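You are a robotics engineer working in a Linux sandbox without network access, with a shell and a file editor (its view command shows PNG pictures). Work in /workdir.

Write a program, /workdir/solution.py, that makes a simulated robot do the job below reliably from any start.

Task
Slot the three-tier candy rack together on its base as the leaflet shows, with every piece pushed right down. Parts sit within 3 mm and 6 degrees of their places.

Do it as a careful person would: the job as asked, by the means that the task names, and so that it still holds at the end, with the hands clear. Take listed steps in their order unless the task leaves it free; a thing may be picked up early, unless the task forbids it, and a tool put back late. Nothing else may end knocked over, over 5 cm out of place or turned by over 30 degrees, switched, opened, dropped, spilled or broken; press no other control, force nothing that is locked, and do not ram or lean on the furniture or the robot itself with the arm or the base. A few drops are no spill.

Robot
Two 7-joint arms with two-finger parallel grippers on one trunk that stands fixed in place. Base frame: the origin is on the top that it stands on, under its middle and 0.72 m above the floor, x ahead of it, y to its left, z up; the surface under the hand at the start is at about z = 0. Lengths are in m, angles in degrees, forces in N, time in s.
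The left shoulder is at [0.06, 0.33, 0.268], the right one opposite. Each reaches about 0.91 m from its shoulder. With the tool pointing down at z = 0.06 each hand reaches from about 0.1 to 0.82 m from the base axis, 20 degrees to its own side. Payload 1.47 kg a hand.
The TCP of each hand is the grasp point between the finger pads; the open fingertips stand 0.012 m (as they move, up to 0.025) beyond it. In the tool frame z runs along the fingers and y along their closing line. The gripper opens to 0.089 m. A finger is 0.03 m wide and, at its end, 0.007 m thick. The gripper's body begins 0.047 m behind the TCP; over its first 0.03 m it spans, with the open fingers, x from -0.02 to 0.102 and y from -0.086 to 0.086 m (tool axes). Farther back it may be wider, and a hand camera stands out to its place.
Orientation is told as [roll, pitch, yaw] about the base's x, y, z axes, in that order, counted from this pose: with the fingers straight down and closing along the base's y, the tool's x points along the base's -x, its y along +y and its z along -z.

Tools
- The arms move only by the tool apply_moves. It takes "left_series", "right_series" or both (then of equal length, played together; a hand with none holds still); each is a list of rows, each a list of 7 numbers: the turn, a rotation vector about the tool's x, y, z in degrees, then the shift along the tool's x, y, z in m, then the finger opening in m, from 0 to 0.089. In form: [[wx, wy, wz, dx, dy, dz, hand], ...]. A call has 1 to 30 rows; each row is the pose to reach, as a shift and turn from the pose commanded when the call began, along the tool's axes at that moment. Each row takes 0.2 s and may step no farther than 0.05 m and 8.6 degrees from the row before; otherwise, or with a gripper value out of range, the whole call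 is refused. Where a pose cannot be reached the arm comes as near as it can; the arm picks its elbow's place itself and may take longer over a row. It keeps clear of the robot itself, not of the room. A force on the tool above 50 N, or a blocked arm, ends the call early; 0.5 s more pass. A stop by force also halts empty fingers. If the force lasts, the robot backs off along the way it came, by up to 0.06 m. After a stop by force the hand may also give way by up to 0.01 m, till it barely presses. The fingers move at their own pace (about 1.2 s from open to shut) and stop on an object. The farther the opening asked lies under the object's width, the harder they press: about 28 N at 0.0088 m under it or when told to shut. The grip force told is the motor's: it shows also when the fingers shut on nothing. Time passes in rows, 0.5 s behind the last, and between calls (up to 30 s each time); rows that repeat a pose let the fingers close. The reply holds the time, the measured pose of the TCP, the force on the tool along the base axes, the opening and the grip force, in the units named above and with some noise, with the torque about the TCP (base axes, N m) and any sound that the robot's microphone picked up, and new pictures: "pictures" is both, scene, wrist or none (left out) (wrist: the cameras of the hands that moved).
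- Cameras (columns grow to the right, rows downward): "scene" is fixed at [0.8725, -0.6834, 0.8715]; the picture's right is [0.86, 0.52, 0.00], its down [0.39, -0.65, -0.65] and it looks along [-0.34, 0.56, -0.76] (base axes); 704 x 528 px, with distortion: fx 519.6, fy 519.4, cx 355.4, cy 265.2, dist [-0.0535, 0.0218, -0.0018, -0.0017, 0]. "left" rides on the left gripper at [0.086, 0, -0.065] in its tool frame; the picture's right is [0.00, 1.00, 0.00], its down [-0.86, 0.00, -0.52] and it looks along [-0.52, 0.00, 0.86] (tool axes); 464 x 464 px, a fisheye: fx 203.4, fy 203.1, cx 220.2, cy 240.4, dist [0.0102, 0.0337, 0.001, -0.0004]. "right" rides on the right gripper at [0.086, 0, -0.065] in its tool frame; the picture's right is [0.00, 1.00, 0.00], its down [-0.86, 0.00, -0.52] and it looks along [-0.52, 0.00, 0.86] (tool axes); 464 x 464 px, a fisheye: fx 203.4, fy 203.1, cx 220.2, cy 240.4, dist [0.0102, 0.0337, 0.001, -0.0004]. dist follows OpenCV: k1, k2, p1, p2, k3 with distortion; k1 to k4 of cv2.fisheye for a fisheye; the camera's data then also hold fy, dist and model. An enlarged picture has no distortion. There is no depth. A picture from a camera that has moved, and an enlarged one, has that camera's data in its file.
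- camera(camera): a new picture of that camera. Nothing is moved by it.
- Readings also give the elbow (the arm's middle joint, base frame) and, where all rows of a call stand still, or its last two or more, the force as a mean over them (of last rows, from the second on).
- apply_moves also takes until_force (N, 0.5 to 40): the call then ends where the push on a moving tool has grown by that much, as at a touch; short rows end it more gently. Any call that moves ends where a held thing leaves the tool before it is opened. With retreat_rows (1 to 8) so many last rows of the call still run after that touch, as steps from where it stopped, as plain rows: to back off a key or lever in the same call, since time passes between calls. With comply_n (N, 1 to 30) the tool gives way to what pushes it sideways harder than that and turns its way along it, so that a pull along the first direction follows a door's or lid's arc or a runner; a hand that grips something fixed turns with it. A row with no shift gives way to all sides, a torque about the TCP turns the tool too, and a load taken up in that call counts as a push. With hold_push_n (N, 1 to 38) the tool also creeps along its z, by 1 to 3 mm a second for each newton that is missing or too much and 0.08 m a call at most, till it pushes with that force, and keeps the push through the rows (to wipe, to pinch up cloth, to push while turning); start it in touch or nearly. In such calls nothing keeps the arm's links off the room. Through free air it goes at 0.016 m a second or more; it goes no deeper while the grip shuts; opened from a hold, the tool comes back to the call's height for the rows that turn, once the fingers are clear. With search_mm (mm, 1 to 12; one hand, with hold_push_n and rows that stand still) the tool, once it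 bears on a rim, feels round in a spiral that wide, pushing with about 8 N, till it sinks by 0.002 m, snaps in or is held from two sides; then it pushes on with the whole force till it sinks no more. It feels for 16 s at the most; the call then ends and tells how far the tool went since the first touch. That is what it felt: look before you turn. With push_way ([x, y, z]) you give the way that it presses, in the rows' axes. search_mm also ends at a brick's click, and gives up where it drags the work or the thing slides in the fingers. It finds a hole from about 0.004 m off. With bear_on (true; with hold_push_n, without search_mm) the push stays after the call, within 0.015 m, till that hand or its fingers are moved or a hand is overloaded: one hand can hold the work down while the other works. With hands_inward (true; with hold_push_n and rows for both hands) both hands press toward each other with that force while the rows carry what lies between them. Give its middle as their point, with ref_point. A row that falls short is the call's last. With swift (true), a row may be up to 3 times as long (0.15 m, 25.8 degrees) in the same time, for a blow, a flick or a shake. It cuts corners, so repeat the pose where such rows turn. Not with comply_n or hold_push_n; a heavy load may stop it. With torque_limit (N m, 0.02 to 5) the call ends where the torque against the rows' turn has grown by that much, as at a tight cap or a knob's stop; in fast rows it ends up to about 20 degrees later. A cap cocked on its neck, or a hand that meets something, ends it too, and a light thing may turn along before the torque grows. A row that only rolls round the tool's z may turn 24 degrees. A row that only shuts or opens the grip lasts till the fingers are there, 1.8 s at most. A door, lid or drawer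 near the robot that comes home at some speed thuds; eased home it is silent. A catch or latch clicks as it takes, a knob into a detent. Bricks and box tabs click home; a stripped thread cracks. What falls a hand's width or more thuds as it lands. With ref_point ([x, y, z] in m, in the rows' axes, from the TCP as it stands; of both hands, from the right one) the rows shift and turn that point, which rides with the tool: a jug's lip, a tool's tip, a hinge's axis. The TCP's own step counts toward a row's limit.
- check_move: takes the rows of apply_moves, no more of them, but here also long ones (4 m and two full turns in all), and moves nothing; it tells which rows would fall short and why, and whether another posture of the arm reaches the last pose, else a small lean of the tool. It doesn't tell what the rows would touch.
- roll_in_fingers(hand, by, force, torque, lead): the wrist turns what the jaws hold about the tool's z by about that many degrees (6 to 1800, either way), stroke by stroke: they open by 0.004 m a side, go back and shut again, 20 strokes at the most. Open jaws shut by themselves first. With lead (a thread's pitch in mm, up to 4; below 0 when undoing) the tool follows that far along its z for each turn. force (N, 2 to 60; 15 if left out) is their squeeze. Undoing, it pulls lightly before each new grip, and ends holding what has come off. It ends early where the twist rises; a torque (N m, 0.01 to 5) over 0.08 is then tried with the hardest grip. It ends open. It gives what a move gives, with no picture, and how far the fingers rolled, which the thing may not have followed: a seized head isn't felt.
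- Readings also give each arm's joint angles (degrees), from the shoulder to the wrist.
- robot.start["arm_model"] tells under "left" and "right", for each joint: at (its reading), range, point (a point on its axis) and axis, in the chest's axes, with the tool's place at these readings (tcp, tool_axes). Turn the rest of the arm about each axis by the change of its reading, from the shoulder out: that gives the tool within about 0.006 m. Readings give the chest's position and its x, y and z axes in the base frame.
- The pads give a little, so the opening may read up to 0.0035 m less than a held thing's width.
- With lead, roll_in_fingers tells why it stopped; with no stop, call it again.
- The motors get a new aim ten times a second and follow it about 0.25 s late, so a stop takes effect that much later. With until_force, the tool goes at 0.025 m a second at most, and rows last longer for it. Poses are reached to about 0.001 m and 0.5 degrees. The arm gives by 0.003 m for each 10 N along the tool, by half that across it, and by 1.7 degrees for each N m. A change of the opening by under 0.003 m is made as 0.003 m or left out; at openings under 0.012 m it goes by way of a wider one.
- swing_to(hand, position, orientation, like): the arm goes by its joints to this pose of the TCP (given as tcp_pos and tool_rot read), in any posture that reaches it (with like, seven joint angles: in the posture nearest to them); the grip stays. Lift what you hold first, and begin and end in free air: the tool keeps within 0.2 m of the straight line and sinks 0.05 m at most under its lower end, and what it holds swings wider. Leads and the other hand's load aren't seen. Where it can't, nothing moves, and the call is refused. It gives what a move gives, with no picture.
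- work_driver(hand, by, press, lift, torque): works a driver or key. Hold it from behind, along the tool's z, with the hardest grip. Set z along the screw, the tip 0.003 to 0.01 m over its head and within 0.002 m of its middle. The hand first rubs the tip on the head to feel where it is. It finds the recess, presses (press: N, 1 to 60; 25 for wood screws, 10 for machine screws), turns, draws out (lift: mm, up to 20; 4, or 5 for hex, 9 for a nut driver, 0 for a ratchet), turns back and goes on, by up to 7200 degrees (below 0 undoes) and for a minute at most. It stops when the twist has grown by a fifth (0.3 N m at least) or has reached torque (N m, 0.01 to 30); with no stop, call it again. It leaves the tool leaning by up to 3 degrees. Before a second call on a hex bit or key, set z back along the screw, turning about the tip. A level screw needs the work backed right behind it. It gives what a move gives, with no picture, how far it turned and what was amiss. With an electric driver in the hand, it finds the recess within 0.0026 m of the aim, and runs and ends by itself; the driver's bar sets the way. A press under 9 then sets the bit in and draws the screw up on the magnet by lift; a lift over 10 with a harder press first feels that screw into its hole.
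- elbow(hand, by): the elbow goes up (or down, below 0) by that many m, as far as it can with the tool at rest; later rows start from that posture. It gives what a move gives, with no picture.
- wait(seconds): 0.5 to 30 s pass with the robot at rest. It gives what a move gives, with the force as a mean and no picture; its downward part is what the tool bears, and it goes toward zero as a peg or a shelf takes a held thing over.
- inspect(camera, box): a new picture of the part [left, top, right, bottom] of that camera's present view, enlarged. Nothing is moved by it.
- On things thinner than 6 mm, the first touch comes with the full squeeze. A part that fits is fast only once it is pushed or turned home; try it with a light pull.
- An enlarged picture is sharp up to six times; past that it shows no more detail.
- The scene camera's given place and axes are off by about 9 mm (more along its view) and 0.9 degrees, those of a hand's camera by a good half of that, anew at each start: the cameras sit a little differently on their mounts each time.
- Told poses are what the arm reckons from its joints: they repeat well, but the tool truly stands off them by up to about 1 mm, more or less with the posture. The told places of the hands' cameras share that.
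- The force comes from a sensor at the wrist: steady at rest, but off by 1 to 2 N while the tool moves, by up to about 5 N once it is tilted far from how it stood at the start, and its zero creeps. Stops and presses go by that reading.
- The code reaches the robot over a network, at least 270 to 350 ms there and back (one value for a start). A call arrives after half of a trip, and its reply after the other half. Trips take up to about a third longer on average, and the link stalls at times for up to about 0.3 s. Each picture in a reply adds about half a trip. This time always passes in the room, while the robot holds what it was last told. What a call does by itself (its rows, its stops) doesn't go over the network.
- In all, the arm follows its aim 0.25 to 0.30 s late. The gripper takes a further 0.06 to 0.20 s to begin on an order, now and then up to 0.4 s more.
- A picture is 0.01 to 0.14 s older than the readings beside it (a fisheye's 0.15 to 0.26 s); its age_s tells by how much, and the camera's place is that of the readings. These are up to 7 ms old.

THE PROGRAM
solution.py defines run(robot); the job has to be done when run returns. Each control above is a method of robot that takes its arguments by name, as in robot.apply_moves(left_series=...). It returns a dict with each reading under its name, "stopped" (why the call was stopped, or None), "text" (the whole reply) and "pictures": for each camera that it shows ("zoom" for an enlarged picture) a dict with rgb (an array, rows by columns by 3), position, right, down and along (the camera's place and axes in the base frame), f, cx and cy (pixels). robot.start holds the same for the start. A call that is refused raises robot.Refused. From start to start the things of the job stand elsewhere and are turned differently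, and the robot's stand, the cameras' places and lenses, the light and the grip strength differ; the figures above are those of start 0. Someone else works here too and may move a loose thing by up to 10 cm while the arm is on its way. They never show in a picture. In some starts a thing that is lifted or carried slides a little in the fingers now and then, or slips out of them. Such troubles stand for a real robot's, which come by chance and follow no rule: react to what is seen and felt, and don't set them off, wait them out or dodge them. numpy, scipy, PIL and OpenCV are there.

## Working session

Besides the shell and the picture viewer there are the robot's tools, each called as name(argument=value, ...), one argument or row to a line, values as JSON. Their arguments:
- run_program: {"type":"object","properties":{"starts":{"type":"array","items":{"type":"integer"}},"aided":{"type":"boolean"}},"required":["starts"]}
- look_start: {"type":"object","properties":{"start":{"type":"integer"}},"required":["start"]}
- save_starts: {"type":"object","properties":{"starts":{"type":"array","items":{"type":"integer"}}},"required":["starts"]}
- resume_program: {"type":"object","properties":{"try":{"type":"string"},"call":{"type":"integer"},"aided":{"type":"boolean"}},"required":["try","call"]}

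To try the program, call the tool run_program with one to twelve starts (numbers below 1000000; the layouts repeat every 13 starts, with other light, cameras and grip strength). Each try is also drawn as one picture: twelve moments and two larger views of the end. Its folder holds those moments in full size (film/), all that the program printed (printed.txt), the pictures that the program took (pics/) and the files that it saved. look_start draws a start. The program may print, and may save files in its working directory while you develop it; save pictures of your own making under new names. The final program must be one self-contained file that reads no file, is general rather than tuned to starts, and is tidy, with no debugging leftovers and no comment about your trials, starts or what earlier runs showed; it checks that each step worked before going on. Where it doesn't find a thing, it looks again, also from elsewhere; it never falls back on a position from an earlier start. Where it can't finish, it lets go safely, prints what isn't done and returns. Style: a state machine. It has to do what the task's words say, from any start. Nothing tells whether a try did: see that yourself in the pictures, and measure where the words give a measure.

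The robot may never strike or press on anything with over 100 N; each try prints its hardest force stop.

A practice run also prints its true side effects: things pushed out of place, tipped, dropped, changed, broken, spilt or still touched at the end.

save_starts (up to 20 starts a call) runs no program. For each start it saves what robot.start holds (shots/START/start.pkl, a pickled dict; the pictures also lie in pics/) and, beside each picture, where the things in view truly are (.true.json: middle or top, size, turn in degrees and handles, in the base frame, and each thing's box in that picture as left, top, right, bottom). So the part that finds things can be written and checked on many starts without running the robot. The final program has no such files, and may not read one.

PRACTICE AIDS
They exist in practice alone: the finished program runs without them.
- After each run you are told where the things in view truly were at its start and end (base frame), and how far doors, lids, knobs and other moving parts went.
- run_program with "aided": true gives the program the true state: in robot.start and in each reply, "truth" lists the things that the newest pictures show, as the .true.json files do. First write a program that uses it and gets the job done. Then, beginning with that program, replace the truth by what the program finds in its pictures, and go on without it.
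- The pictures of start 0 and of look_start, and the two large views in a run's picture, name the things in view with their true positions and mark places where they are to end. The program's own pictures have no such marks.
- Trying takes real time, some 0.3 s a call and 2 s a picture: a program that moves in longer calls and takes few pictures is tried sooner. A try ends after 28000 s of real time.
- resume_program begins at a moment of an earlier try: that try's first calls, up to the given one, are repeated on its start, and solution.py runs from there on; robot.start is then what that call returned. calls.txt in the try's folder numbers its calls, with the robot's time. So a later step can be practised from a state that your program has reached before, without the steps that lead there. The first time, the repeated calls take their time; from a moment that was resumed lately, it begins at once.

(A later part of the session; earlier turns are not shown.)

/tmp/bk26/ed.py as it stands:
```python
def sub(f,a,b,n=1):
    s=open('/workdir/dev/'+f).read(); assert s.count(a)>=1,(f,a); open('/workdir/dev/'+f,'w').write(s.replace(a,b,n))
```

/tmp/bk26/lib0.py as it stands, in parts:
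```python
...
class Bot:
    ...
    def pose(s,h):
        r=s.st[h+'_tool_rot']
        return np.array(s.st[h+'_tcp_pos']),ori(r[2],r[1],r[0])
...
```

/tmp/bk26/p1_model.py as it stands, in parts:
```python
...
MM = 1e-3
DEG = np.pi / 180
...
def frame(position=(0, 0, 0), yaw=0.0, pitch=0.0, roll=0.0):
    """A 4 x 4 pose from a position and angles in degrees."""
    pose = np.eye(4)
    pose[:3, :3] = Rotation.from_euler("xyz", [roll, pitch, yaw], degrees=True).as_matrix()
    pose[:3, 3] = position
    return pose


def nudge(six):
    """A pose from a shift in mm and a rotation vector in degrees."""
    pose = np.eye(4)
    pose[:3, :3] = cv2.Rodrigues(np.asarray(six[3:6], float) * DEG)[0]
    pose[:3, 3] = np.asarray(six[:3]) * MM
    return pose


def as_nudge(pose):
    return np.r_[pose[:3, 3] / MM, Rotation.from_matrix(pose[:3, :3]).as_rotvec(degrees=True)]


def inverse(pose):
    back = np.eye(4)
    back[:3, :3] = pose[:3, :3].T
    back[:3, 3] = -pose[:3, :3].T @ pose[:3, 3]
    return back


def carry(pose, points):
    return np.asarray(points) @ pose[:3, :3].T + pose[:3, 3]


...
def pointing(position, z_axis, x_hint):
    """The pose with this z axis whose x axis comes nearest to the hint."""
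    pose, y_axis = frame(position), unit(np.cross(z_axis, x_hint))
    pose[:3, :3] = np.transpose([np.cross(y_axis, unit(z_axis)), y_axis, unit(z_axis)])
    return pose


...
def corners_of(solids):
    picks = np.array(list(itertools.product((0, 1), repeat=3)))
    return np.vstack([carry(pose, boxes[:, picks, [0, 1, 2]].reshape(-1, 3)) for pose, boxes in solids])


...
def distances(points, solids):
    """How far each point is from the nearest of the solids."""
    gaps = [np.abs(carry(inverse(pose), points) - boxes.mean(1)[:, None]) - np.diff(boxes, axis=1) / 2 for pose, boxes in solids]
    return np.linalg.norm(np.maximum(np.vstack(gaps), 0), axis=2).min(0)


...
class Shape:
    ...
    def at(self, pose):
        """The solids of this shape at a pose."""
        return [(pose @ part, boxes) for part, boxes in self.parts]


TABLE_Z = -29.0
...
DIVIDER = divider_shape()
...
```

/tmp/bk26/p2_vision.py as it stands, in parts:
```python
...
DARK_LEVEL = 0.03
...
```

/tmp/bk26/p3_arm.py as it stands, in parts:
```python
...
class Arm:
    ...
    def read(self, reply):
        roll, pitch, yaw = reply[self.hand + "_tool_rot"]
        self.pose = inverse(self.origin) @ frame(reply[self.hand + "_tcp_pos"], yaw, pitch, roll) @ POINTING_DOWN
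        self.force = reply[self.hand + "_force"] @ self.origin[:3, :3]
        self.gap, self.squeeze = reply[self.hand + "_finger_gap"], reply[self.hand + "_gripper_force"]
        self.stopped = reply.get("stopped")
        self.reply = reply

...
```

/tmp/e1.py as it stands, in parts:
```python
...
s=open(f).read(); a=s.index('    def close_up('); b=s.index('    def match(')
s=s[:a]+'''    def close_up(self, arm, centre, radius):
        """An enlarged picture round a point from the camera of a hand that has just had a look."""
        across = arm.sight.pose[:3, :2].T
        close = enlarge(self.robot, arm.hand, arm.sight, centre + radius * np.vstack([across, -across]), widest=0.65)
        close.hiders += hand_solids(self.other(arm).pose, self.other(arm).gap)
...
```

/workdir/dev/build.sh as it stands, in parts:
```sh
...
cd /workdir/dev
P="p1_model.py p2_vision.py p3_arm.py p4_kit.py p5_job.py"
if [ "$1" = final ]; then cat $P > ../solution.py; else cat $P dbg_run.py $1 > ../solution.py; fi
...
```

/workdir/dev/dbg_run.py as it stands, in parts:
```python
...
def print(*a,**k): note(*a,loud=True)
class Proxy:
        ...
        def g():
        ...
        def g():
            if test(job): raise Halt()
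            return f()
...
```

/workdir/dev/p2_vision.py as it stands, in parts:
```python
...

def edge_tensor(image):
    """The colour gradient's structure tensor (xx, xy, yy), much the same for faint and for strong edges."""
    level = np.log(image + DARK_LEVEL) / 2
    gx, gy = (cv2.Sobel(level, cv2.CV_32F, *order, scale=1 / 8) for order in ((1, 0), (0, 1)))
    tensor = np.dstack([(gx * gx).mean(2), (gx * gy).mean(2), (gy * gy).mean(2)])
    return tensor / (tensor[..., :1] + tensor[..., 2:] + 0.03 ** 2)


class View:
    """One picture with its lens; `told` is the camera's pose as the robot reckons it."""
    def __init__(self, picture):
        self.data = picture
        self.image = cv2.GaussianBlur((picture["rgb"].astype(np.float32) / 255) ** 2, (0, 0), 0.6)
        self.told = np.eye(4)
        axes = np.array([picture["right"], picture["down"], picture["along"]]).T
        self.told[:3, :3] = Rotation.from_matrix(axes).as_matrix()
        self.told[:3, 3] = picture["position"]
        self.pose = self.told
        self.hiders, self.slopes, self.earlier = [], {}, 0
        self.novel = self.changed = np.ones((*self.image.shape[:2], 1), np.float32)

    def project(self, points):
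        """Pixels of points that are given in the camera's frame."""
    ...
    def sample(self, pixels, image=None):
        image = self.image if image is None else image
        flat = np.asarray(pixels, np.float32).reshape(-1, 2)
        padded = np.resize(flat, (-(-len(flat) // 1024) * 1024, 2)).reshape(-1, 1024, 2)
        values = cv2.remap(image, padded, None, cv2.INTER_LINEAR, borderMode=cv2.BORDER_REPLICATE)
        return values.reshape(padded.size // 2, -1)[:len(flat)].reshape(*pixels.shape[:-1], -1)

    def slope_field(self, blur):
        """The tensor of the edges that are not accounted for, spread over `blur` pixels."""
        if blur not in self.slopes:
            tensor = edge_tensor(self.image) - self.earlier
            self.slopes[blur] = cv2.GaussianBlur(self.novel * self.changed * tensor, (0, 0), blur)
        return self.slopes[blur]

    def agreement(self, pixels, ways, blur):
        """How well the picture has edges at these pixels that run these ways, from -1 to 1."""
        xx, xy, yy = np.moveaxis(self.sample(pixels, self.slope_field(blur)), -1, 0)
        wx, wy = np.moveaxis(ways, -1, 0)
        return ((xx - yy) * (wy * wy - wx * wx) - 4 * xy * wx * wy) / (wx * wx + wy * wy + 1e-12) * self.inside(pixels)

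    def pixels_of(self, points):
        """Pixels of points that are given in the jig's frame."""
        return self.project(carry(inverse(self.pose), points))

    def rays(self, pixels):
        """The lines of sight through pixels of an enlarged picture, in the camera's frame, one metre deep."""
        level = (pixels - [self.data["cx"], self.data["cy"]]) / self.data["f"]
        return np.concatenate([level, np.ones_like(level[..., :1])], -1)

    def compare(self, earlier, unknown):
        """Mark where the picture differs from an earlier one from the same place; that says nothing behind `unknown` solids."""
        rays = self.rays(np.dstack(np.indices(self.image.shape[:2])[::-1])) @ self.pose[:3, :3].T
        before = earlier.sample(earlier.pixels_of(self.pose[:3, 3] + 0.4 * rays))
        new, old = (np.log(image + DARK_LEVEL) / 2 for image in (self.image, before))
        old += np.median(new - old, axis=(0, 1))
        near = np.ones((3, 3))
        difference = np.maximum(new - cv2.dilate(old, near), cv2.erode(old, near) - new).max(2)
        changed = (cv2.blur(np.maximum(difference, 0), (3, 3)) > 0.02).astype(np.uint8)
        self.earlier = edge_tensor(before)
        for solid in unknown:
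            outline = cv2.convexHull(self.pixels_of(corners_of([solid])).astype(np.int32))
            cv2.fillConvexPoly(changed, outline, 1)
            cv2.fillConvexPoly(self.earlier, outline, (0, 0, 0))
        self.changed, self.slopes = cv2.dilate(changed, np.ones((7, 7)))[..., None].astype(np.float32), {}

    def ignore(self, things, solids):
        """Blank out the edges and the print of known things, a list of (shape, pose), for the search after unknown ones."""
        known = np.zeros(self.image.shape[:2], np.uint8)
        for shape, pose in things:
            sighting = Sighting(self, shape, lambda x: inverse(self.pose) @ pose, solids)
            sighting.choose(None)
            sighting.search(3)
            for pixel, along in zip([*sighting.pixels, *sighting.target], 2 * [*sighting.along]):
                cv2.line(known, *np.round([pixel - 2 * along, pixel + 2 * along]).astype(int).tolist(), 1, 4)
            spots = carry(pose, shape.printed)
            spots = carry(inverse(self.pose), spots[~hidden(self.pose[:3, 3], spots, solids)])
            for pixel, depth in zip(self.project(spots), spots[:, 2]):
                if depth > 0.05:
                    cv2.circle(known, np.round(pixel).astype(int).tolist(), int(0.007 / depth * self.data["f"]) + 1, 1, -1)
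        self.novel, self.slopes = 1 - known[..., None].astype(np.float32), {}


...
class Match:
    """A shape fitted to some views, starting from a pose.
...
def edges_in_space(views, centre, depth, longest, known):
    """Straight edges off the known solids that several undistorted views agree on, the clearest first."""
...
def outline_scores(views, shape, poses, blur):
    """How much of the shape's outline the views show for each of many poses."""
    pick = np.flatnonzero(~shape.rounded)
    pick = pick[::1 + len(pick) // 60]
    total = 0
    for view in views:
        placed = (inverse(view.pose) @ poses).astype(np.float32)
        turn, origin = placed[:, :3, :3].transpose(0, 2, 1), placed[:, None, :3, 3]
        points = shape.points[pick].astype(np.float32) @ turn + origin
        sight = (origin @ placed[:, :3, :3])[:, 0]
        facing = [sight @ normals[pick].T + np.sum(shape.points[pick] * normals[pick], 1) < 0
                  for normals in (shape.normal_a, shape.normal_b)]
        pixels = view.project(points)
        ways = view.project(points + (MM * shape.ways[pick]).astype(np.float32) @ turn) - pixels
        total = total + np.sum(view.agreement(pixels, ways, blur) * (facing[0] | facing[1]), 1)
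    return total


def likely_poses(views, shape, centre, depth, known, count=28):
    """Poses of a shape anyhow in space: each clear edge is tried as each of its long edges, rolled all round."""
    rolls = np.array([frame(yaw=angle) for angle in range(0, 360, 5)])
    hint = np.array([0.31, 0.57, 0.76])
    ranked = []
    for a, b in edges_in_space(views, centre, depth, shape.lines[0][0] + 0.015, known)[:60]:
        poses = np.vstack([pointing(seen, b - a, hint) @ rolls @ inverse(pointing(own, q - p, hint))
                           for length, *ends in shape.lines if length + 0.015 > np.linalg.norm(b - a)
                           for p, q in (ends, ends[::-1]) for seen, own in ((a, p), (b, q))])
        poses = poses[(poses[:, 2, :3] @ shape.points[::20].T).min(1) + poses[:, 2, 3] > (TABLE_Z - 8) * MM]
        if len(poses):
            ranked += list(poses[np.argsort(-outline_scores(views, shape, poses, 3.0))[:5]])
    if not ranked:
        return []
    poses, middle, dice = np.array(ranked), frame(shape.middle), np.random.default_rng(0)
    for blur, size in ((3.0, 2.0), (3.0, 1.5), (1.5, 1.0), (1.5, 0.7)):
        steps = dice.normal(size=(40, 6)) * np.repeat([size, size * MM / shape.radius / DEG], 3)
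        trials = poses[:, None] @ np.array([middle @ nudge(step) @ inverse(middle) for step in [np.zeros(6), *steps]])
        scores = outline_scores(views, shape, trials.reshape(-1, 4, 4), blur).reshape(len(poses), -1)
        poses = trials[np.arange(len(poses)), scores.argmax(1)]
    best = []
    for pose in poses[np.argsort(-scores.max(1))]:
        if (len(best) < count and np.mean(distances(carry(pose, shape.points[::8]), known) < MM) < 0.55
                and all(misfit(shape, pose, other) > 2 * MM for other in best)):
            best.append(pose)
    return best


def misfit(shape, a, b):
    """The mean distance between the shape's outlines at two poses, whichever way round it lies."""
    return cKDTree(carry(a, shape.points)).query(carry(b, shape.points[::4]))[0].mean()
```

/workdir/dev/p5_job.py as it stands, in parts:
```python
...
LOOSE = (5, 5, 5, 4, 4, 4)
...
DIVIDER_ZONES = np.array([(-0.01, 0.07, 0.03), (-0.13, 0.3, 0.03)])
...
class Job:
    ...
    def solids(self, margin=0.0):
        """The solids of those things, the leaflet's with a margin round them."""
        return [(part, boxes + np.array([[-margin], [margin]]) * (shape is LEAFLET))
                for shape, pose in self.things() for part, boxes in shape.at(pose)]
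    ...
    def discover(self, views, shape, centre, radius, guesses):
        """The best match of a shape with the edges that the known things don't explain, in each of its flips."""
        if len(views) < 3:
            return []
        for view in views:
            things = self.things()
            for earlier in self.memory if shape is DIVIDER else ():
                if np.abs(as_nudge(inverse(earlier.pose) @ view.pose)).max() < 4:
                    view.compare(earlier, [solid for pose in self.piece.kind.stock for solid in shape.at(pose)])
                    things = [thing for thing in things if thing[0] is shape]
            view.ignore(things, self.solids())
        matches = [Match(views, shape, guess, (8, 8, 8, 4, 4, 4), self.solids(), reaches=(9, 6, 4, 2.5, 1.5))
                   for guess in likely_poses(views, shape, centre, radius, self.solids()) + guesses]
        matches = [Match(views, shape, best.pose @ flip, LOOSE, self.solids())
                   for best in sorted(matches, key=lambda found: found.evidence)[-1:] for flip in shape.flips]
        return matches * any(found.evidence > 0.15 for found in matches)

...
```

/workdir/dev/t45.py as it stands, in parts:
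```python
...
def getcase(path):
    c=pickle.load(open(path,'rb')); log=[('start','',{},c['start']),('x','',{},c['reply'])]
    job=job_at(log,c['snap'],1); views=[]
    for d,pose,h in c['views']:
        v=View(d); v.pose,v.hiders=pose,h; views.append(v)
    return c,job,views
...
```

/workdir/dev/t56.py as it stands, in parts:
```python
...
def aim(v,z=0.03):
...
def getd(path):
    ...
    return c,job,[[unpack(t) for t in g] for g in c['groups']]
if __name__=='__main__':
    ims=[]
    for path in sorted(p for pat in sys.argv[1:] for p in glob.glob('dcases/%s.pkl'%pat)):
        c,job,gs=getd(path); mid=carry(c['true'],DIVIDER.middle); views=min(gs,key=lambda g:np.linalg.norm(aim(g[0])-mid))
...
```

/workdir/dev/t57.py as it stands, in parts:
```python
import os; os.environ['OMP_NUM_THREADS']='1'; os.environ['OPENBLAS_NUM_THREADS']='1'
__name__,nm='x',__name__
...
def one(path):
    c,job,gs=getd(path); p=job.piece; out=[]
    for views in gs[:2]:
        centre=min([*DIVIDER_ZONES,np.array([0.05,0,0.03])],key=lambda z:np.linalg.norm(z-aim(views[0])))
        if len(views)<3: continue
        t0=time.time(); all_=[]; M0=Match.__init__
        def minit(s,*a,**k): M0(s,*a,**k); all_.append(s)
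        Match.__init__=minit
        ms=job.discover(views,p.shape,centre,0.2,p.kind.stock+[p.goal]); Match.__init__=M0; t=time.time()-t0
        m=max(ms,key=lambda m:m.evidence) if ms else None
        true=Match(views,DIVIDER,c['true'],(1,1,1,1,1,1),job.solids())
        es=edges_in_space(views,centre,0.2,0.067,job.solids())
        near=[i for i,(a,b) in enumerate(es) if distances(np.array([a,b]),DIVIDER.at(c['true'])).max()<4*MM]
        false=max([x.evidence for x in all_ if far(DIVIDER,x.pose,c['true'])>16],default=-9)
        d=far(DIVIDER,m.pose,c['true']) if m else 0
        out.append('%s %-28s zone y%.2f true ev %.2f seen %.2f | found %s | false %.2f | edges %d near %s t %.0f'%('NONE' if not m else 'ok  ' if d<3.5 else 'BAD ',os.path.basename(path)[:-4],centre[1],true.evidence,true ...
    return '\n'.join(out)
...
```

View /tmp/m.png

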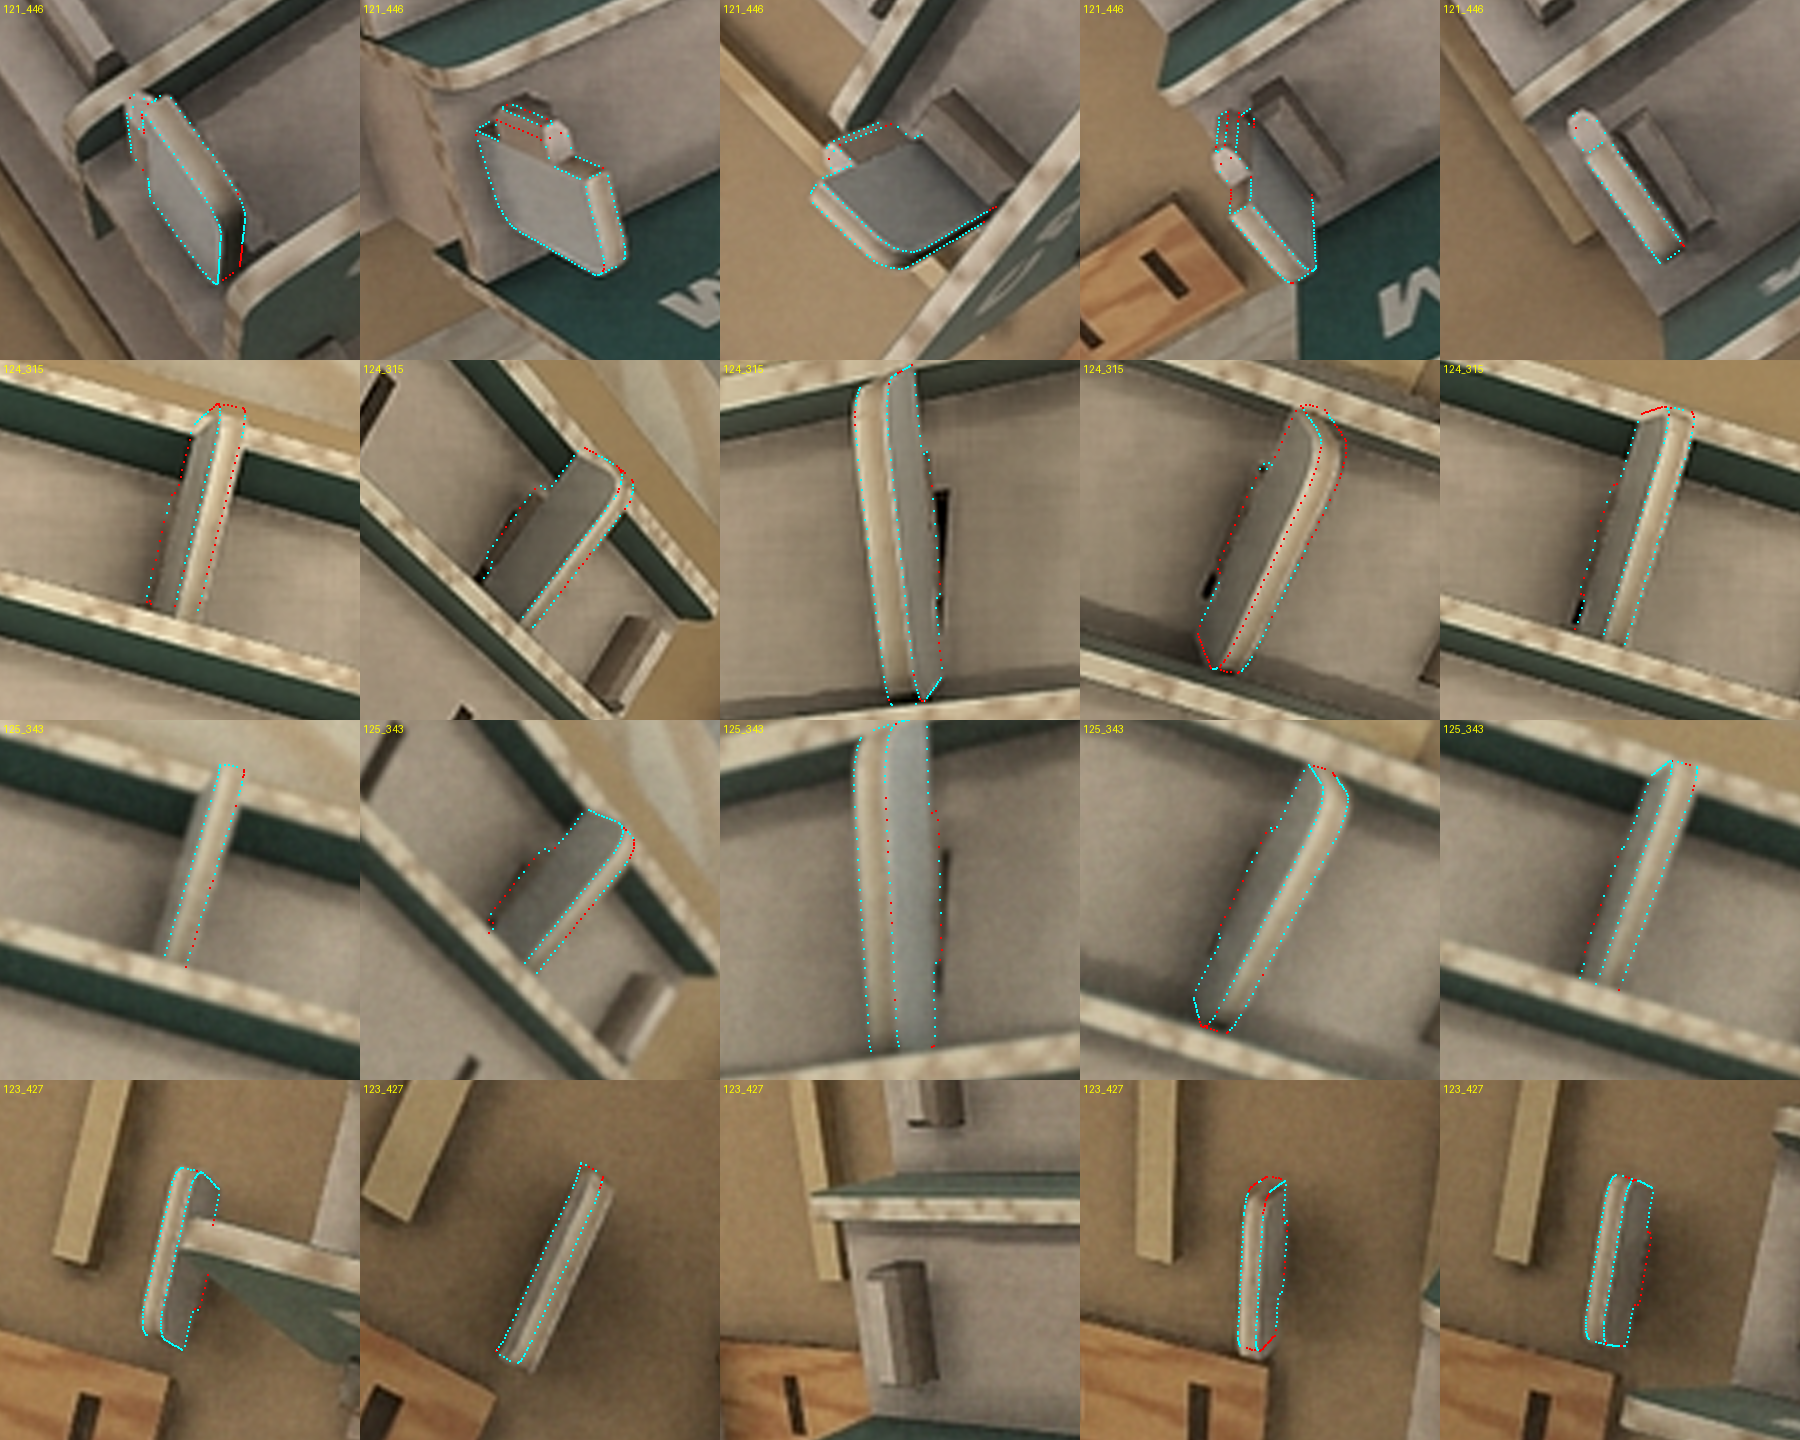

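```bash
cd /workdir/dev; cat > t59.py <<'E'
# improve the reference poses in dcases; cache prepared views for proposal experiments
exec(open('t56.py').read().replace("__name__=='__main__'","0"))
rng=np.random.default_rng(0); out={}
for path in sorted(p for pat in sys.argv[1:] for p in glob.glob('dcases/%s.pkl'%pat)):
    c,job,gs=getd(path); mid=carry(c['true'],DIVIDER.middle); z=min(DIVIDER_ZONES,key=lambda z:np.linalg.norm(z-mid))
    views=min(gs,key=lambda g:np.linalg.norm(aim(g[0])-z)); M=frame(DIVIDER.middle)
    ms=[Match(views,DIVIDER,c['true']@M@nudge(rng.normal(size=6)*[1.5,2,1.5,4,2,3]*(k>0))@inverse(M),(3,3,3,4,4,4),job.solids()) for k in range(25)]
    b=max(ms,key=lambda m:m.evidence); print(path,'%.2f -> %.2f'%(ms[0].evidence,b.evidence),as_nudge(inverse(c['true']@M)@b.pose@M).round(1),flush=True)
    c['true']=b.pose; pickle.dump(c,open(path,'wb'))
E
python t59.py '027_start12[0-2]*' '027_start12[45]*' & python t59.py '027_start12[36]*'; wait
```

```text
dcases/027_start123_315_divider1.pkl 1.13 -> 1.13 [ 0.2 -0.   0.1  0.1 -0.6 -0.1]
dcases/027_start120_304_divider1.pkl 1.06 -> 1.06 [ 0.   0.   0.   0.1 -0.  -0. ]
dcases/027_start123_427_divider2.pkl 0.94 -> 1.07 [ 0.5  2.   5.9 -0.1 -1.3  0.3]
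dcases/027_start121_446_divider3.pkl 1.30 -> 1.35 [-0.1  0.  -0.  -0.  -0.1  0.1]
dcases/027_start123_514_divider4.pkl 1.16 -> 1.34 [1.2 0.3 0.1 0.9 0.2 0.1]
dcases/027_start122_413_divider4.pkl 0.93 -> 1.16 [ 1.5 -0.  -0.  -0.2  1.1  0.2]
dcases/027_start123_608_divider5.pkl 0.99 -> 1.07 [-0.1  0.7  0.   2.1  0.2 -3.2]
dcases/027_start124_315_divider1.pkl -0.21 -> 0.30 [ 1.2 -0.6  0.  -2.2  0.8  0.6]
dcases/027_start123_672_divider5.pkl 0.96 -> 1.11 [-0.1 -0.  -0.2  0.5 -0.2 -1.9]
dcases/027_start126_378_divider1.pkl 0.86 -> 0.90 [-0.5 -0.  -0.3  0.3 -1.2  0.4]
dcases/027_start125_343_divider1.pkl 0.78 -> 0.82 [ 0.  -0.1  0.2 -0.1  1.   0. ]
dcases/027_start126_413_divider2.pkl 1.24 -> 1.24 [ 0.   0.  -0.   0.1 -0.4 -0. ]
```

```bash
cd /workdir/dev; cat > t60.py <<'E'
# proposal experiments: python t60.py VARIANTFILE patterns
import os; os.environ['OMP_NUM_THREADS']='1'; os.environ['OPENBLAS_NUM_THREADS']='1'
exec(open('t56.py').read().replace("__name__=='__main__'","0"))
cv2.setNumThreads(1)
def far(shape,a,b): return cKDTree(carry(a,shape.points)).query(carry(b,shape.points))[0].max()/MM
def prepared(path):
    c,job,gs=getd(path); mid=carry(c['true'],DIVIDER.middle); z=min(DIVIDER_ZONES,key=lambda z:np.linalg.norm(z-mid))
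    views=min(gs,key=lambda g:np.linalg.norm(aim(g[0])-z))
    for view in views:
        things=job.things()
        for e in job.memory:
            if np.abs(as_nudge(inverse(e.pose)@view.pose)).max()<4:
                view.compare(e,[s for pose in job.piece.kind.stock for s in DIVIDER.at(pose)]); things=[t for t in things if t[0] is DIVIDER]
        view.ignore(things,job.solids())
    return c,job,views,z
def parts(views,shape,poses,blur):
    pick=np.flatnonzero(~shape.rounded); pick=pick[::1+len(pick)//60]; A=[];W=[]
    for view in views:
        placed=(inverse(view.pose)@poses).astype(np.float32); turn,origin=placed[:,:3,:3].transpose(0,2,1),placed[:,None,:3,3]
        points=shape.points[pick].astype(np.float32)@turn+origin; sight=(origin@placed[:,:3,:3])[:,0]
        facing=[sight@n[pick].T+np.sum(shape.points[pick]*n[pick],1)<0 for n in (shape.normal_a,shape.normal_b)]
        pixels=view.project(points); ways=view.project(points+(MM*shape.ways[pick]).astype(np.float32)@turn)-pixels
        A.append(view.agreement(pixels,ways,blur)); W.append((facing[0]|facing[1])*np.linalg.norm(ways,axis=2)*points[...,2]/MM/view.data['f'])
    return np.array(A),np.array(W)
if __name__=='__main__':
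  rng=np.random.default_rng(1); M=frame(DIVIDER.middle)
  for path in sorted(p for pat in sys.argv[1:] for p in glob.glob('dcases/%s.pkl'%pat)):
    c,job,views,z=prepared(path); T=c['true']
    R=Rotation.random(6000,random_state=1).as_matrix(); P=np.tile(np.eye(4),(len(R),1,1)); P[:,:3,:3]=R; P[:,:3,3]=carry(T,DIVIDER.middle)+rng.normal(size=(len(R),3))*0.006; P=P@inverse(M)
    line=os.path.basename(path)[9:-4].ljust(20)
    for name,blur,f in [('w',1.5,lambda A,W:(A*W).sum((0,2))),('w1',1.0,lambda A,W:(A*W).sum((0,2))),('sat',1.0,lambda A,W:((np.clip(A,0,0.25)-0.08)*W).sum((0,2))),('sat.7',0.7,lambda A,W:((np.clip(A,0,0.3)-0.1)*W).sum((0,2))),('sat1.5',1.5,lambda A,W:((np.clip(A,0,0.2)-0.08)*W).sum((0,2)))]:
        Q=P[np.argsort(-f(*parts(views,DIVIDER,P,2.0)))[:40]]; Q=np.concatenate([[T],Q])
        for size in (3,2,1.5,1,1,0.6,0.6,0.4):
            st=np.array([M@nudge(s)@inverse(M) for s in [np.zeros(6),*(rng.normal(size=(25,6))*np.repeat([size,size*2],3))]])
            tr=Q[:,None]@st; s=f(*parts(views,DIVIDER,tr.reshape(-1,4,4),blur)).reshape(len(Q),-1); Q=tr[np.arange(len(Q)),s.argmax(1)]
        s=s.max(1); d=np.array([far(DIVIDER,q,T) for q in Q])
        line+=' | %s true %.1f(d%.0f) false %.1f hit %d'%(name,s[0],d[0],s[d>9].max(initial=0),(d[1:]<4).sum())
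    print(line,flush=True)
E
sleep 1; echo ready
```

```text
ready
```

```bash
cd /workdir/dev; cat > t61.py <<'E'
exec(open('t56.py').read().replace("__name__=='__main__'","0"))
for path in sorted(p for pat in sys.argv[1:] for p in glob.glob('dcases/%s.pkl'%pat)):
    c,job,gs=getd(path); mid=carry(c['true'],DIVIDER.middle); z=min(DIVIDER_ZONES,key=lambda z:np.linalg.norm(z-mid))
    views=min(gs,key=lambda g:np.linalg.norm(aim(g[0])-z)); e0=Match(views,DIVIDER,c['true'],LOOSE,job.solids()).evidence; xs=[]
    for v in views:
        q0=v.pixels_of(mid); job.placed([v]); xs.append('%.1fpx/%.2f'%(np.linalg.norm(v.pixels_of(mid)-q0),job.last_placed[2]))
    print(path[16:-4],'%.2f -> %.2f'%(e0,Match(views,DIVIDER,c['true'],LOOSE,job.solids()).evidence),xs,flush=True)
E
python t61.py '027*' > /tmp/a.txt & python t60.py '027_start121*' '027_start125*' '027_start123_427*' '027_start126_413*' '027_start120*'; wait; cat /tmp/a.txt; grep calibrate ../runs/027_start124/notes.txt
```

```text
120_304_divider1     | w true 72.4(d2) false 55.8 hit 7 | w1 true 82.8(d0) false 62.5 hit 5 | sat true 19.7(d2) false 16.1 hit 9 | sat.7 true 22.6(d3) false 17.6 hit 9 | sat1.5 true 13.2(d2) false 11.8 hit 10
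121_446_divider3     | w true 38.3(d1) false 36.8 hit 1 | w1 true 49.7(d1) false 39.9 hit 1 | sat true 14.0(d4) false 11.6 hit 2 | sat.7 true 15.7(d1) false 13.5 hit 2 | sat1.5 true 9.0(d5) false 7.8 hit 0
123_427_divider2     | w true 58.4(d2) false 62.1 hit 1 | w1 true 68.0(d2) false 67.6 hit 1 | sat true 15.9(d4) false 15.7 hit 1 | sat.7 true 18.6(d5) false 18.1 hit 0 | sat1.5 true 9.6(d4) false 10.4 hit 1
125_343_divider1     | w true 89.2(d4) false 112.5 hit 0 | w1 true 98.5(d6) false 118.3 hit 0 | sat true 18.2(d10) false 21.7 hit 0 | sat.7 true 19.7(d6) false 24.3 hit 0 | sat1.5 true 11.0(d11) false 14.6 hit 0
126_413_divider2     | w true 86.6(d3) false 100.4 hit 1 | w1 true 95.2(d3) false 109.1 hit 2 | sat true 15.8(d4) false 20.5 hit 0 | sat.7 true 19.4(d10) false 23.6 hit 0 | sat1.5 true 10.2(d5) false 14.5 hit 0
120_304_divider1 1.06 -> 1.06 ['1.1px/0.94', '1.2px/0.88', '0.4px/0.94', '0.6px/0.91', '1.0px/0.84']
121_446_divider3 1.32 -> 1.26 ['1.2px/0.90', '1.5px/0.85', '0.6px/0.90', '1.3px/0.85', '1.3px/0.83']
122_413_divider4 1.07 -> 1.26 ['0.7px/0.85', '0.9px/0.84', '0.9px/0.77', '0.6px/0.82', '0.6px/0.82']
123_315_divider1 1.13 -> 1.31 ['0.2px/0.92', '1.0px/0.93', '1.0px/0.86', '0.3px/0.87', '0.4px/0.91']
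123_427_divider2 1.04 -> 1.09 ['0.7px/0.92', '1.7px/0.94', '0.6px/0.86', '1.1px/0.90', '0.6px/0.90']
123_514_divider4 1.29 -> 1.35 ['0.3px/0.87', '1.1px/0.90', '0.9px/0.83', '0.6px/0.85', '0.3px/0.87']
123_608_divider5 1.02 -> 1.24 ['1.3px/0.89', '1.7px/0.87', '1.7px/0.84', '0.5px/0.85', '1.0px/0.86']
123_672_divider5 0.98 -> 1.36 ['1.4px/0.93', '1.6px/0.88', '1.6px/0.83', '0.6px/0.85', '1.0px/0.86']
124_315_divider1 0.25 -> 1.25 ['2.3px/0.92', '2.2px/0.93', '0.6px/0.91', '1.1px/0.86', '1.7px/0.90']
125_343_divider1 0.78 -> 0.69 ['0.7px/0.86', '0.8px/0.86', '1.8px/0.81', '0.6px/0.79', '0.8px/0.84']
126_378_divider1 0.80 -> 0.85 ['0.6px/0.92', '0.2px/0.88', '1.0px/0.84', '0.3px/0.80', '0.3px/0.86']
126_413_divider2 1.21 -> 1.21 ['1.1px/0.91', '0.3px/0.87', '0.8px/0.81', '0.2px/0.79', '0.8px/0.85']
1 calibrate  29.0 right mount [-0.08, -2.97, 2.15, -0.06, -0.04, -0.4] jig err [-0.98, 0.5, -0.47, -0.04, -0.02, 0.03] cpu 1.7
10 calibrate  53.7 left mount [1.15, -2.2, -5.59, 0.02, 0.43, 0.4] jig err [-0.65, 0.38, 1.52, -0.12, -0.06, 0.02] cpu 1.8
```

```bash
cd /workdir/dev; cat > t62.py <<'E'
exec(open('t60.py').read().replace("__name__=='__main__':\n  rng","0:\n  rng"))
def thin(image,floor=0.012):
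    level=np.log(image+DARK_LEVEL)/2
    gx,gy=(cv2.Sobel(level,cv2.CV_32F,*o,scale=1/8) for o in ((1,0),(0,1)))
    t=np.dstack([(gx*gx).mean(2),(gx*gy).mean(2),(gy*gy).mean(2)]); p=t[...,0]+t[...,2]
    a=np.arctan2(2*t[...,1],t[...,0]-t[...,2])/2; g=np.dstack(np.indices(p.shape)[::-1]).astype(np.float32); d=np.dstack([np.cos(a),np.sin(a)])
    ridge=(p>=cv2.remap(p,g+d,None,cv2.INTER_LINEAR))&(p>cv2.remap(p,g-d,None,cv2.INTER_LINEAR))
    return (2.5*t*(ridge/(p+floor**2))[...,None]).astype(np.float32)
edge_tensor=lambda im:thin(im,FLOOR)
FLOOR=float(sys.argv[1])
rng=np.random.default_rng(1); M=frame(DIVIDER.middle)
for path in sorted(p for pat in sys.argv[2:] for p in glob.glob('dcases/%s.pkl'%pat)):
    c,job,views,z=prepared(path); T=c['true']
    R=Rotation.random(6000,random_state=1).as_matrix(); P=np.tile(np.eye(4),(len(R),1,1)); P[:,:3,:3]=R; P[:,:3,3]=carry(T,DIVIDER.middle)+rng.normal(size=(len(R),3))*0.006; P=P@inverse(M)
    line=os.path.basename(path)[9:-4].ljust(20)
    for name,blur,f in [('w1',1.0,lambda A,W:(A*W).sum((0,2))),('w.7',0.7,lambda A,W:(A*W).sum((0,2))),('pen',1.0,lambda A,W:((A-0.2)*W).sum((0,2))),('pen.7',0.7,lambda A,W:((np.minimum(A,0.7)-0.25)*W).sum((0,2)))]:
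        Q=P[np.argsort(-f(*parts(views,DIVIDER,P,2.0)))[:40]]; Q=np.concatenate([[T],Q])
        for size,b in ((3,2.0),(2,2.0),(1.5,1.5),(1,1.5),(1,blur),(0.6,blur),(0.6,blur),(0.4,blur),(0.3,blur)):
            st=np.array([M@nudge(s)@inverse(M) for s in [np.zeros(6),*(rng.normal(size=(25,6))*np.repeat([size,size*2],3))]])
            if b!=blur: Q[0]=T
            tr=Q[:,None]@st
            if b!=blur: tr[0]=T
            s=f(*parts(views,DIVIDER,tr.reshape(-1,4,4),b)).reshape(len(Q),-1); Q=tr[np.arange(len(Q)),s.argmax(1)]
        s=s.max(1); d=np.array([far(DIVIDER,q,T) for q in Q])
        line+=' | %s true %.1f(d%.0f) false %.1f hit %d'%(name,s[0],d[0],s[d>9].max(initial=0),(d[1:]<4).sum())
    print(line,flush=True)
E
P="027_start121* 027_start125* 027_start123_427* 027_start126_413* 027_start120*"; set -f; python t62.py 0.012 $P > /tmp/a.txt & python t62.py 0.025 $P; wait; cat /tmp/a.txt
```

```text
120_304_divider1     | w1 true 92.4(d1) false 61.2 hit 7 | w.7 true 111.3(d0) false 67.9 hit 5 | pen true 60.1(d1) false 32.3 hit 7 | pen.7 true 37.0(d1) false 10.1 hit 5
121_446_divider3     | w1 true 65.1(d1) false 46.8 hit 3 | w.7 true 82.1(d0) false 61.1 hit 4 | pen true 38.9(d0) false 23.8 hit 4 | pen.7 true 20.2(d1) false 3.8 hit 2
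123_427_divider2     | w1 true 78.7(d2) false 73.9 hit 2 | w.7 true 96.0(d1) false 91.7 hit 2 | pen true 46.4(d1) false 46.1 hit 2 | pen.7 true 27.7(d2) false 25.5 hit 1
125_343_divider1     | w1 true 91.0(d2) false 101.7 hit 3 | w.7 true 107.0(d2) false 111.7 hit 0 | pen true 56.9(d2) false 57.4 hit 3 | pen.7 true 27.1(d2) false 21.8 hit 2
126_413_divider2     | w1 true 90.6(d2) false 94.0 hit 1 | w.7 true 105.2(d2) false 105.0 hit 4 | pen true 55.3(d4) false 54.5 hit 2 | pen.7 true 26.1(d1) false 21.8 hit 1
120_304_divider1     | w1 true 97.9(d1) false 65.1 hit 4 | w.7 true 117.0(d0) false 71.4 hit 6 | pen true 65.4(d1) false 36.8 hit 7 | pen.7 true 37.2(d1) false 14.9 hit 5
121_446_divider3     | w1 true 67.1(d1) false 51.6 hit 4 | w.7 true 84.6(d0) false 62.8 hit 4 | pen true 40.7(d0) false 25.2 hit 5 | pen.7 true 20.2(d1) false 3.3 hit 3
123_427_divider2     | w1 true 80.8(d2) false 79.1 hit 3 | w.7 true 99.7(d1) false 96.3 hit 1 | pen true 48.9(d2) false 48.5 hit 3 | pen.7 true 28.3(d2) false 28.4 hit 0
125_343_divider1     | w1 true 102.9(d2) false 110.9 hit 1 | w.7 true 119.3(d2) false 119.6 hit 1 | pen true 68.7(d2) false 64.5 hit 4 | pen.7 true 32.4(d2) false 26.2 hit 1
126_413_divider2     | w1 true 98.1(d2) false 101.7 hit 0 | w.7 true 112.3(d3) false 110.4 hit 3 | pen true 61.9(d3) false 62.4 hit 1 | pen.7 true 28.1(d1) false 25.7 hit 3
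```

```bash
cd /workdir/dev; python - <<'E'
exec(open('ed.py').read())
sub('p2_vision.py','''def edge_tensor(image):
    """The colour gradient's structure tensor (xx, xy, yy), much the same for faint and for strong edges."""
    level = np.log(image + DARK_LEVEL) / 2
    gx, gy = (cv2.Sobel(level, cv2.CV_32F, *order, scale=1 / 8) for order in ((1, 0), (0, 1)))
    tensor = np.dstack([(gx * gx).mean(2), (gx * gy).mean(2), (gy * gy).mean(2)])
    return tensor / (tensor[..., :1] + tensor[..., 2:] + 0.03 ** 2)
''','''def pixel_grid(image):
    return np.dstack(np.indices(image.shape[:2])[::-1]).astype(np.float32)


def edge_tensor(image, thin=False):
    """The colour gradient's structure tensor (xx, xy, yy), alike for faint and strong edges; `thin` keeps their crests only."""
    level = np.log(image + DARK_LEVEL) / 2
    gx, gy = (cv2.Sobel(level, cv2.CV_32F, *order, scale=1 / 8) for order in ((1, 0), (0, 1)))
    xx, xy, yy = (gx * gx).mean(2), (gx * gy).mean(2), (gy * gy).mean(2)
    power = xx + yy
    gain = 1 / (power + 0.03 ** 2)
    if thin:
        angle = np.arctan2(2 * xy, xx - yy) / 2
        across = np.dstack([np.cos(angle), np.sin(angle)])
        beside = np.maximum(*(cv2.remap(power, pixel_grid(image) + step, None, cv2.INTER_LINEAR) for step in (across, -across)))
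        gain = 2.5 * (power >= beside) / (power + 0.02 ** 2)
    return (np.dstack([xx, xy, yy]) * gain[..., None]).astype(np.float32)
''')
sub('p2_vision.py',"self.hiders, self.slopes, self.earlier = [], {}, 0\n","self.hiders, self.slopes, self.tensor = [], {}, edge_tensor(self.image)\n")
sub('p2_vision.py','''        """The tensor of the edges that are not accounted for, spread over `blur` pixels."""
        if blur not in self.slopes:
            tensor = edge_tensor(self.image) - self.earlier
            self.slopes[blur] = cv2.GaussianBlur(self.novel * self.changed * tensor, (0, 0), blur)
''','''        """The edges' tensor, spread over `blur` pixels."""
        if blur not in self.slopes:
            self.slopes[blur] = cv2.GaussianBlur(self.tensor, (0, 0), blur)
''')
s=open('p2_vision.py').read()
a=s.index('    def compare(self'); b=s.index('    def ignore(self')
s=s[:a]+'''    def compare(self, earlier, unknown):
        """Mark where the picture differs from an earlier one from the same place; that says nothing behind `unknown` solids."""
        points = carry(inverse(earlier.told) @ self.told, 0.4 * self.rays(pixel_grid(self.image)))
        before = earlier.sample(earlier.project(points))
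        new, old = (np.log(image + DARK_LEVEL) / 2 for image in (self.image, before))
        old += np.median(new - old, axis=(0, 1))
        near = np.ones((3, 3))
        difference = np.maximum(new - cv2.dilate(old, near), cv2.erode(old, near) - new).max(2)
        changed = (cv2.blur(np.maximum(difference, 0), (3, 3)) > 0.02).astype(np.uint8)
        self.old_edges = edge_tensor(before, thin=True)
        for solid in unknown:
            outline = cv2.convexHull(self.pixels_of(corners_of([solid])).astype(np.int32))
            cv2.fillConvexPoly(changed, outline, 1)
            cv2.fillConvexPoly(self.old_edges, outline, (0, 0, 0))
        self.changed = cv2.dilate(changed, np.ones((7, 7)))[..., None].astype(np.float32)

'''+s[b:]
open('p2_vision.py','w').write(s)
sub('p2_vision.py',"self.hiders, self.slopes, self.tensor = [], {}, edge_tensor(self.image)\n","self.hiders, self.slopes, self.tensor, self.old_edges = [], {}, edge_tensor(self.image), 0\n")
sub('p2_vision.py',"        self.novel, self.slopes = 1 - known[..., None].astype(np.float32), {}\n","""        self.novel = 1 - known[..., None].astype(np.float32)
        self.tensor, self.slopes = self.novel * self.changed * (edge_tensor(self.image, thin=True) - self.old_edges), {}
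""")
sub('p2_vision.py','''        total = total + np.sum(view.agreement(pixels, ways, blur) * (facing[0] | facing[1]), 1)
''','''        extent = (facing[0] | facing[1]) * np.linalg.norm(ways, axis=2) * points[..., 2] / (MM * view.data["f"])
        total = total + np.sum((np.minimum(view.agreement(pixels, ways, blur), 0.6 / blur) - 0.2 / blur ** 2) * extent, 1)
''')
s=open('p2_vision.py').read()
a=s.index('def likely_poses('); b=s.index('def misfit(')
s=s[:a]+'''def buried(shape, pose, known):
    """Whether most of the shape's outline lies in or on the known solids."""
    return np.mean(distances(carry(pose, shape.points[::8]), known) < MM) > 0.55


def likely_poses(views, shape, centre, depth, known, count=28):
    """Poses of a shape anyhow in space: each clear edge is tried as each of its long edges, rolled all round."""
    rolls = np.array([frame(yaw=angle) for angle in range(0, 360, 5)])
    hint = np.array([0.31, 0.57, 0.76])
    ranked = []
    for a, b in edges_in_space(views, centre, depth, shape.lines[0][0] + 0.015, known)[:60]:
        poses = np.array([pointing(seen, b - a, hint) @ rolls @ inverse(pointing(own, q - p, hint))
                          for length, *ends in shape.lines if length + 0.015 > np.linalg.norm(b - a)
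                          for p, q in (ends, ends[::-1]) for seen, own in ((a, p), (b, q))])
        above = (poses[..., 2, :3] @ shape.points[::20].T).min(2) + poses[..., 2, 3] > (TABLE_Z - 8) * MM
        scores = np.full(above.shape, -np.inf)
        scores[above] = outline_scores(views, shape, poses[above], 2.0) if above.any() else []
        ranked += [poses[k, scores[k].argmax()] for k in np.argsort(-scores.max(1))[:10] if above[k].any()]
    if not ranked:
        return []
    poses, middle, dice = np.array(ranked), frame(shape.middle), np.random.default_rng(0)
    for blur, size in ((2.0, 3.0), (2.0, 2.0), (2.0, 2.0), (1.5, 1.5), (1.5, 1.0), (1.0, 1.0), (1.0, 0.6), (1.0, 0.4)):
        steps = dice.normal(size=(40, 6)) * np.repeat([size, size * MM / shape.radius / DEG], 3)
        trials = poses[:, None] @ np.array([middle @ nudge(step) @ inverse(middle) for step in [np.zeros(6), *steps]])
        scores = outline_scores(views, shape, trials.reshape(-1, 4, 4), blur).reshape(len(poses), -1)
        poses = trials[np.arange(len(poses)), scores.argmax(1)][np.argsort(-scores.max(1))[:max(150, int(0.7 * len(poses)))]]
    best = []
    for pose in poses:
        if len(best) < count and not buried(shape, pose, known) and all(misfit(shape, pose, other) > 1.5 * MM for other in best):
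            best.append(pose)
    return best


'''+s[b:]
open('p2_vision.py','w').write(s)
sub('p5_job.py','''        for view in views:
            things = self.things()
            for earlier in self.memory if shape is DIVIDER else ():
                if np.abs(as_nudge(inverse(earlier.pose) @ view.pose)).max() < 4:''','''        self.placed(views)
        for view in views:
            things = self.things()
            for earlier in self.memory if shape is DIVIDER else ():
                if np.abs(as_nudge(inverse(earlier.told) @ view.told)).max() < 4:''')
sub('p5_job.py','''        matches = [Match(views, shape, best.pose @ flip, LOOSE, self.solids())
                   for best in sorted(matches, key=lambda found: found.evidence)[-1:] for flip in shape.flips]
''','''        matches = sorted((found for found in matches if not buried(shape, found.pose, self.solids())),
                         key=lambda found: found.evidence)
        matches = [Match(views, shape, best.pose @ flip, LOOSE, self.solids()) for best in matches[-1:] for flip in shape.flips]
''')
sub('t57.py','for views in gs[:2]:','for views in gs[:int(os.environ.get("G",2))]:')
sub('t45.py','v=View(d); v.pose','v=View(d); v.pose')
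E
python t57.py '027_start12[0-2]*' '027_start12[45]*' > /tmp/a.txt 2>&1 & python t57.py '027_start12[36]*' > /tmp/b.txt 2>&1; wait; cat /tmp/a.txt /tmp/b.txt
```

```text
ok   027_start120_304_divider1    zone y0.07 true ev 1.10 seen 0.59 | found ev 1.05 err 1.4 | false 0.14 | edges 544 near [0, 1, 2, 4, 5, 6] t 29
NONE 027_start120_304_divider1    zone y0.30 true ev 0.00 seen 0.00 | found - | false 0.00 | edges 437 near [] t 13
NONE 027_start121_446_divider3    zone y0.07 true ev 1.23 seen 0.57 | found - | false 0.11 | edges 556 near [19, 23, 25, 44, 46, 52] t 25
NONE 027_start121_446_divider3    zone y0.30 true ev 0.15 seen 0.29 | found - | false 0.18 | edges 446 near [] t 14
ok   027_start122_413_divider4    zone y0.07 true ev 1.08 seen 0.47 | found ev 1.08 err 1.1 | false 0.00 | edges 557 near [0, 1, 4, 5, 6, 8] t 20
ok   027_start124_315_divider1    zone y0.07 true ev 1.21 seen 0.56 | found ev 1.16 err 1.8 | false 0.00 | edges 578 near [0, 1, 2, 3, 4, 5] t 22
NONE 027_start124_315_divider1    zone y0.30 true ev 0.25 seen 0.30 | found - | false 0.69 | edges 589 near [] t 22
ok   027_start125_343_divider1    zone y0.07 true ev 0.76 seen 0.56 | found ev 0.79 err 1.3 | false 0.00 | edges 539 near [1, 3, 4, 5, 6, 7] t 23
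NONE 027_start125_343_divider1    zone y0.30 true ev 0.18 seen 0.29 | found - | false 0.04 | edges 595 near [] t 24
ok   027_start123_315_divider1    zone y0.07 true ev 1.21 seen 0.56 | found ev 1.17 err 2.4 | false 0.00 | edges 627 near [0, 1, 2, 3, 5, 6] t 24
ok   027_start123_427_divider2    zone y0.07 true ev 1.09 seen 0.55 | found ev 1.08 err 2.3 | false 0.00 | edges 603 near [0, 1, 3, 5, 9, 14] t 23
ok   027_start123_514_divider4    zone y0.07 true ev 1.19 seen 0.55 | found ev 1.19 err 1.8 | false 0.02 | edges 572 near [1, 2, 3, 4, 7, 8] t 23
NONE 027_start123_514_divider4    zone y0.30 true ev 0.16 seen 0.30 | found - | false 0.00 | edges 513 near [] t 20
NONE 027_start123_608_divider5    zone y0.07 true ev 0.79 seen 0.58 | found - | false 0.41 | edges 521 near [] t 21
BAD  027_start123_608_divider5    zone y0.30 true ev 1.17 seen 0.58 | found ev 1.15 err 3.8 | false -0.26 | edges 482 near [0, 1, 2, 3, 4, 5] t 17
ok   027_start123_672_divider5    zone y0.30 true ev 1.32 seen 0.56 | found ev 1.35 err 2.7 | false -0.26 | edges 477 near [4, 5, 6, 7, 8, 9] t 15
ok   027_start126_378_divider1    zone y0.07 true ev 0.85 seen 0.47 | found ev 0.86 err 0.6 | false 0.00 | edges 565 near [1, 2, 3, 4, 5, 7] t 22
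ok   027_start126_413_divider2    zone y0.07 true ev 1.24 seen 0.55 | found ev 1.20 err 0.6 | false 0.00 | edges 545 near [0, 1, 2, 3, 4, 7] t 22
```

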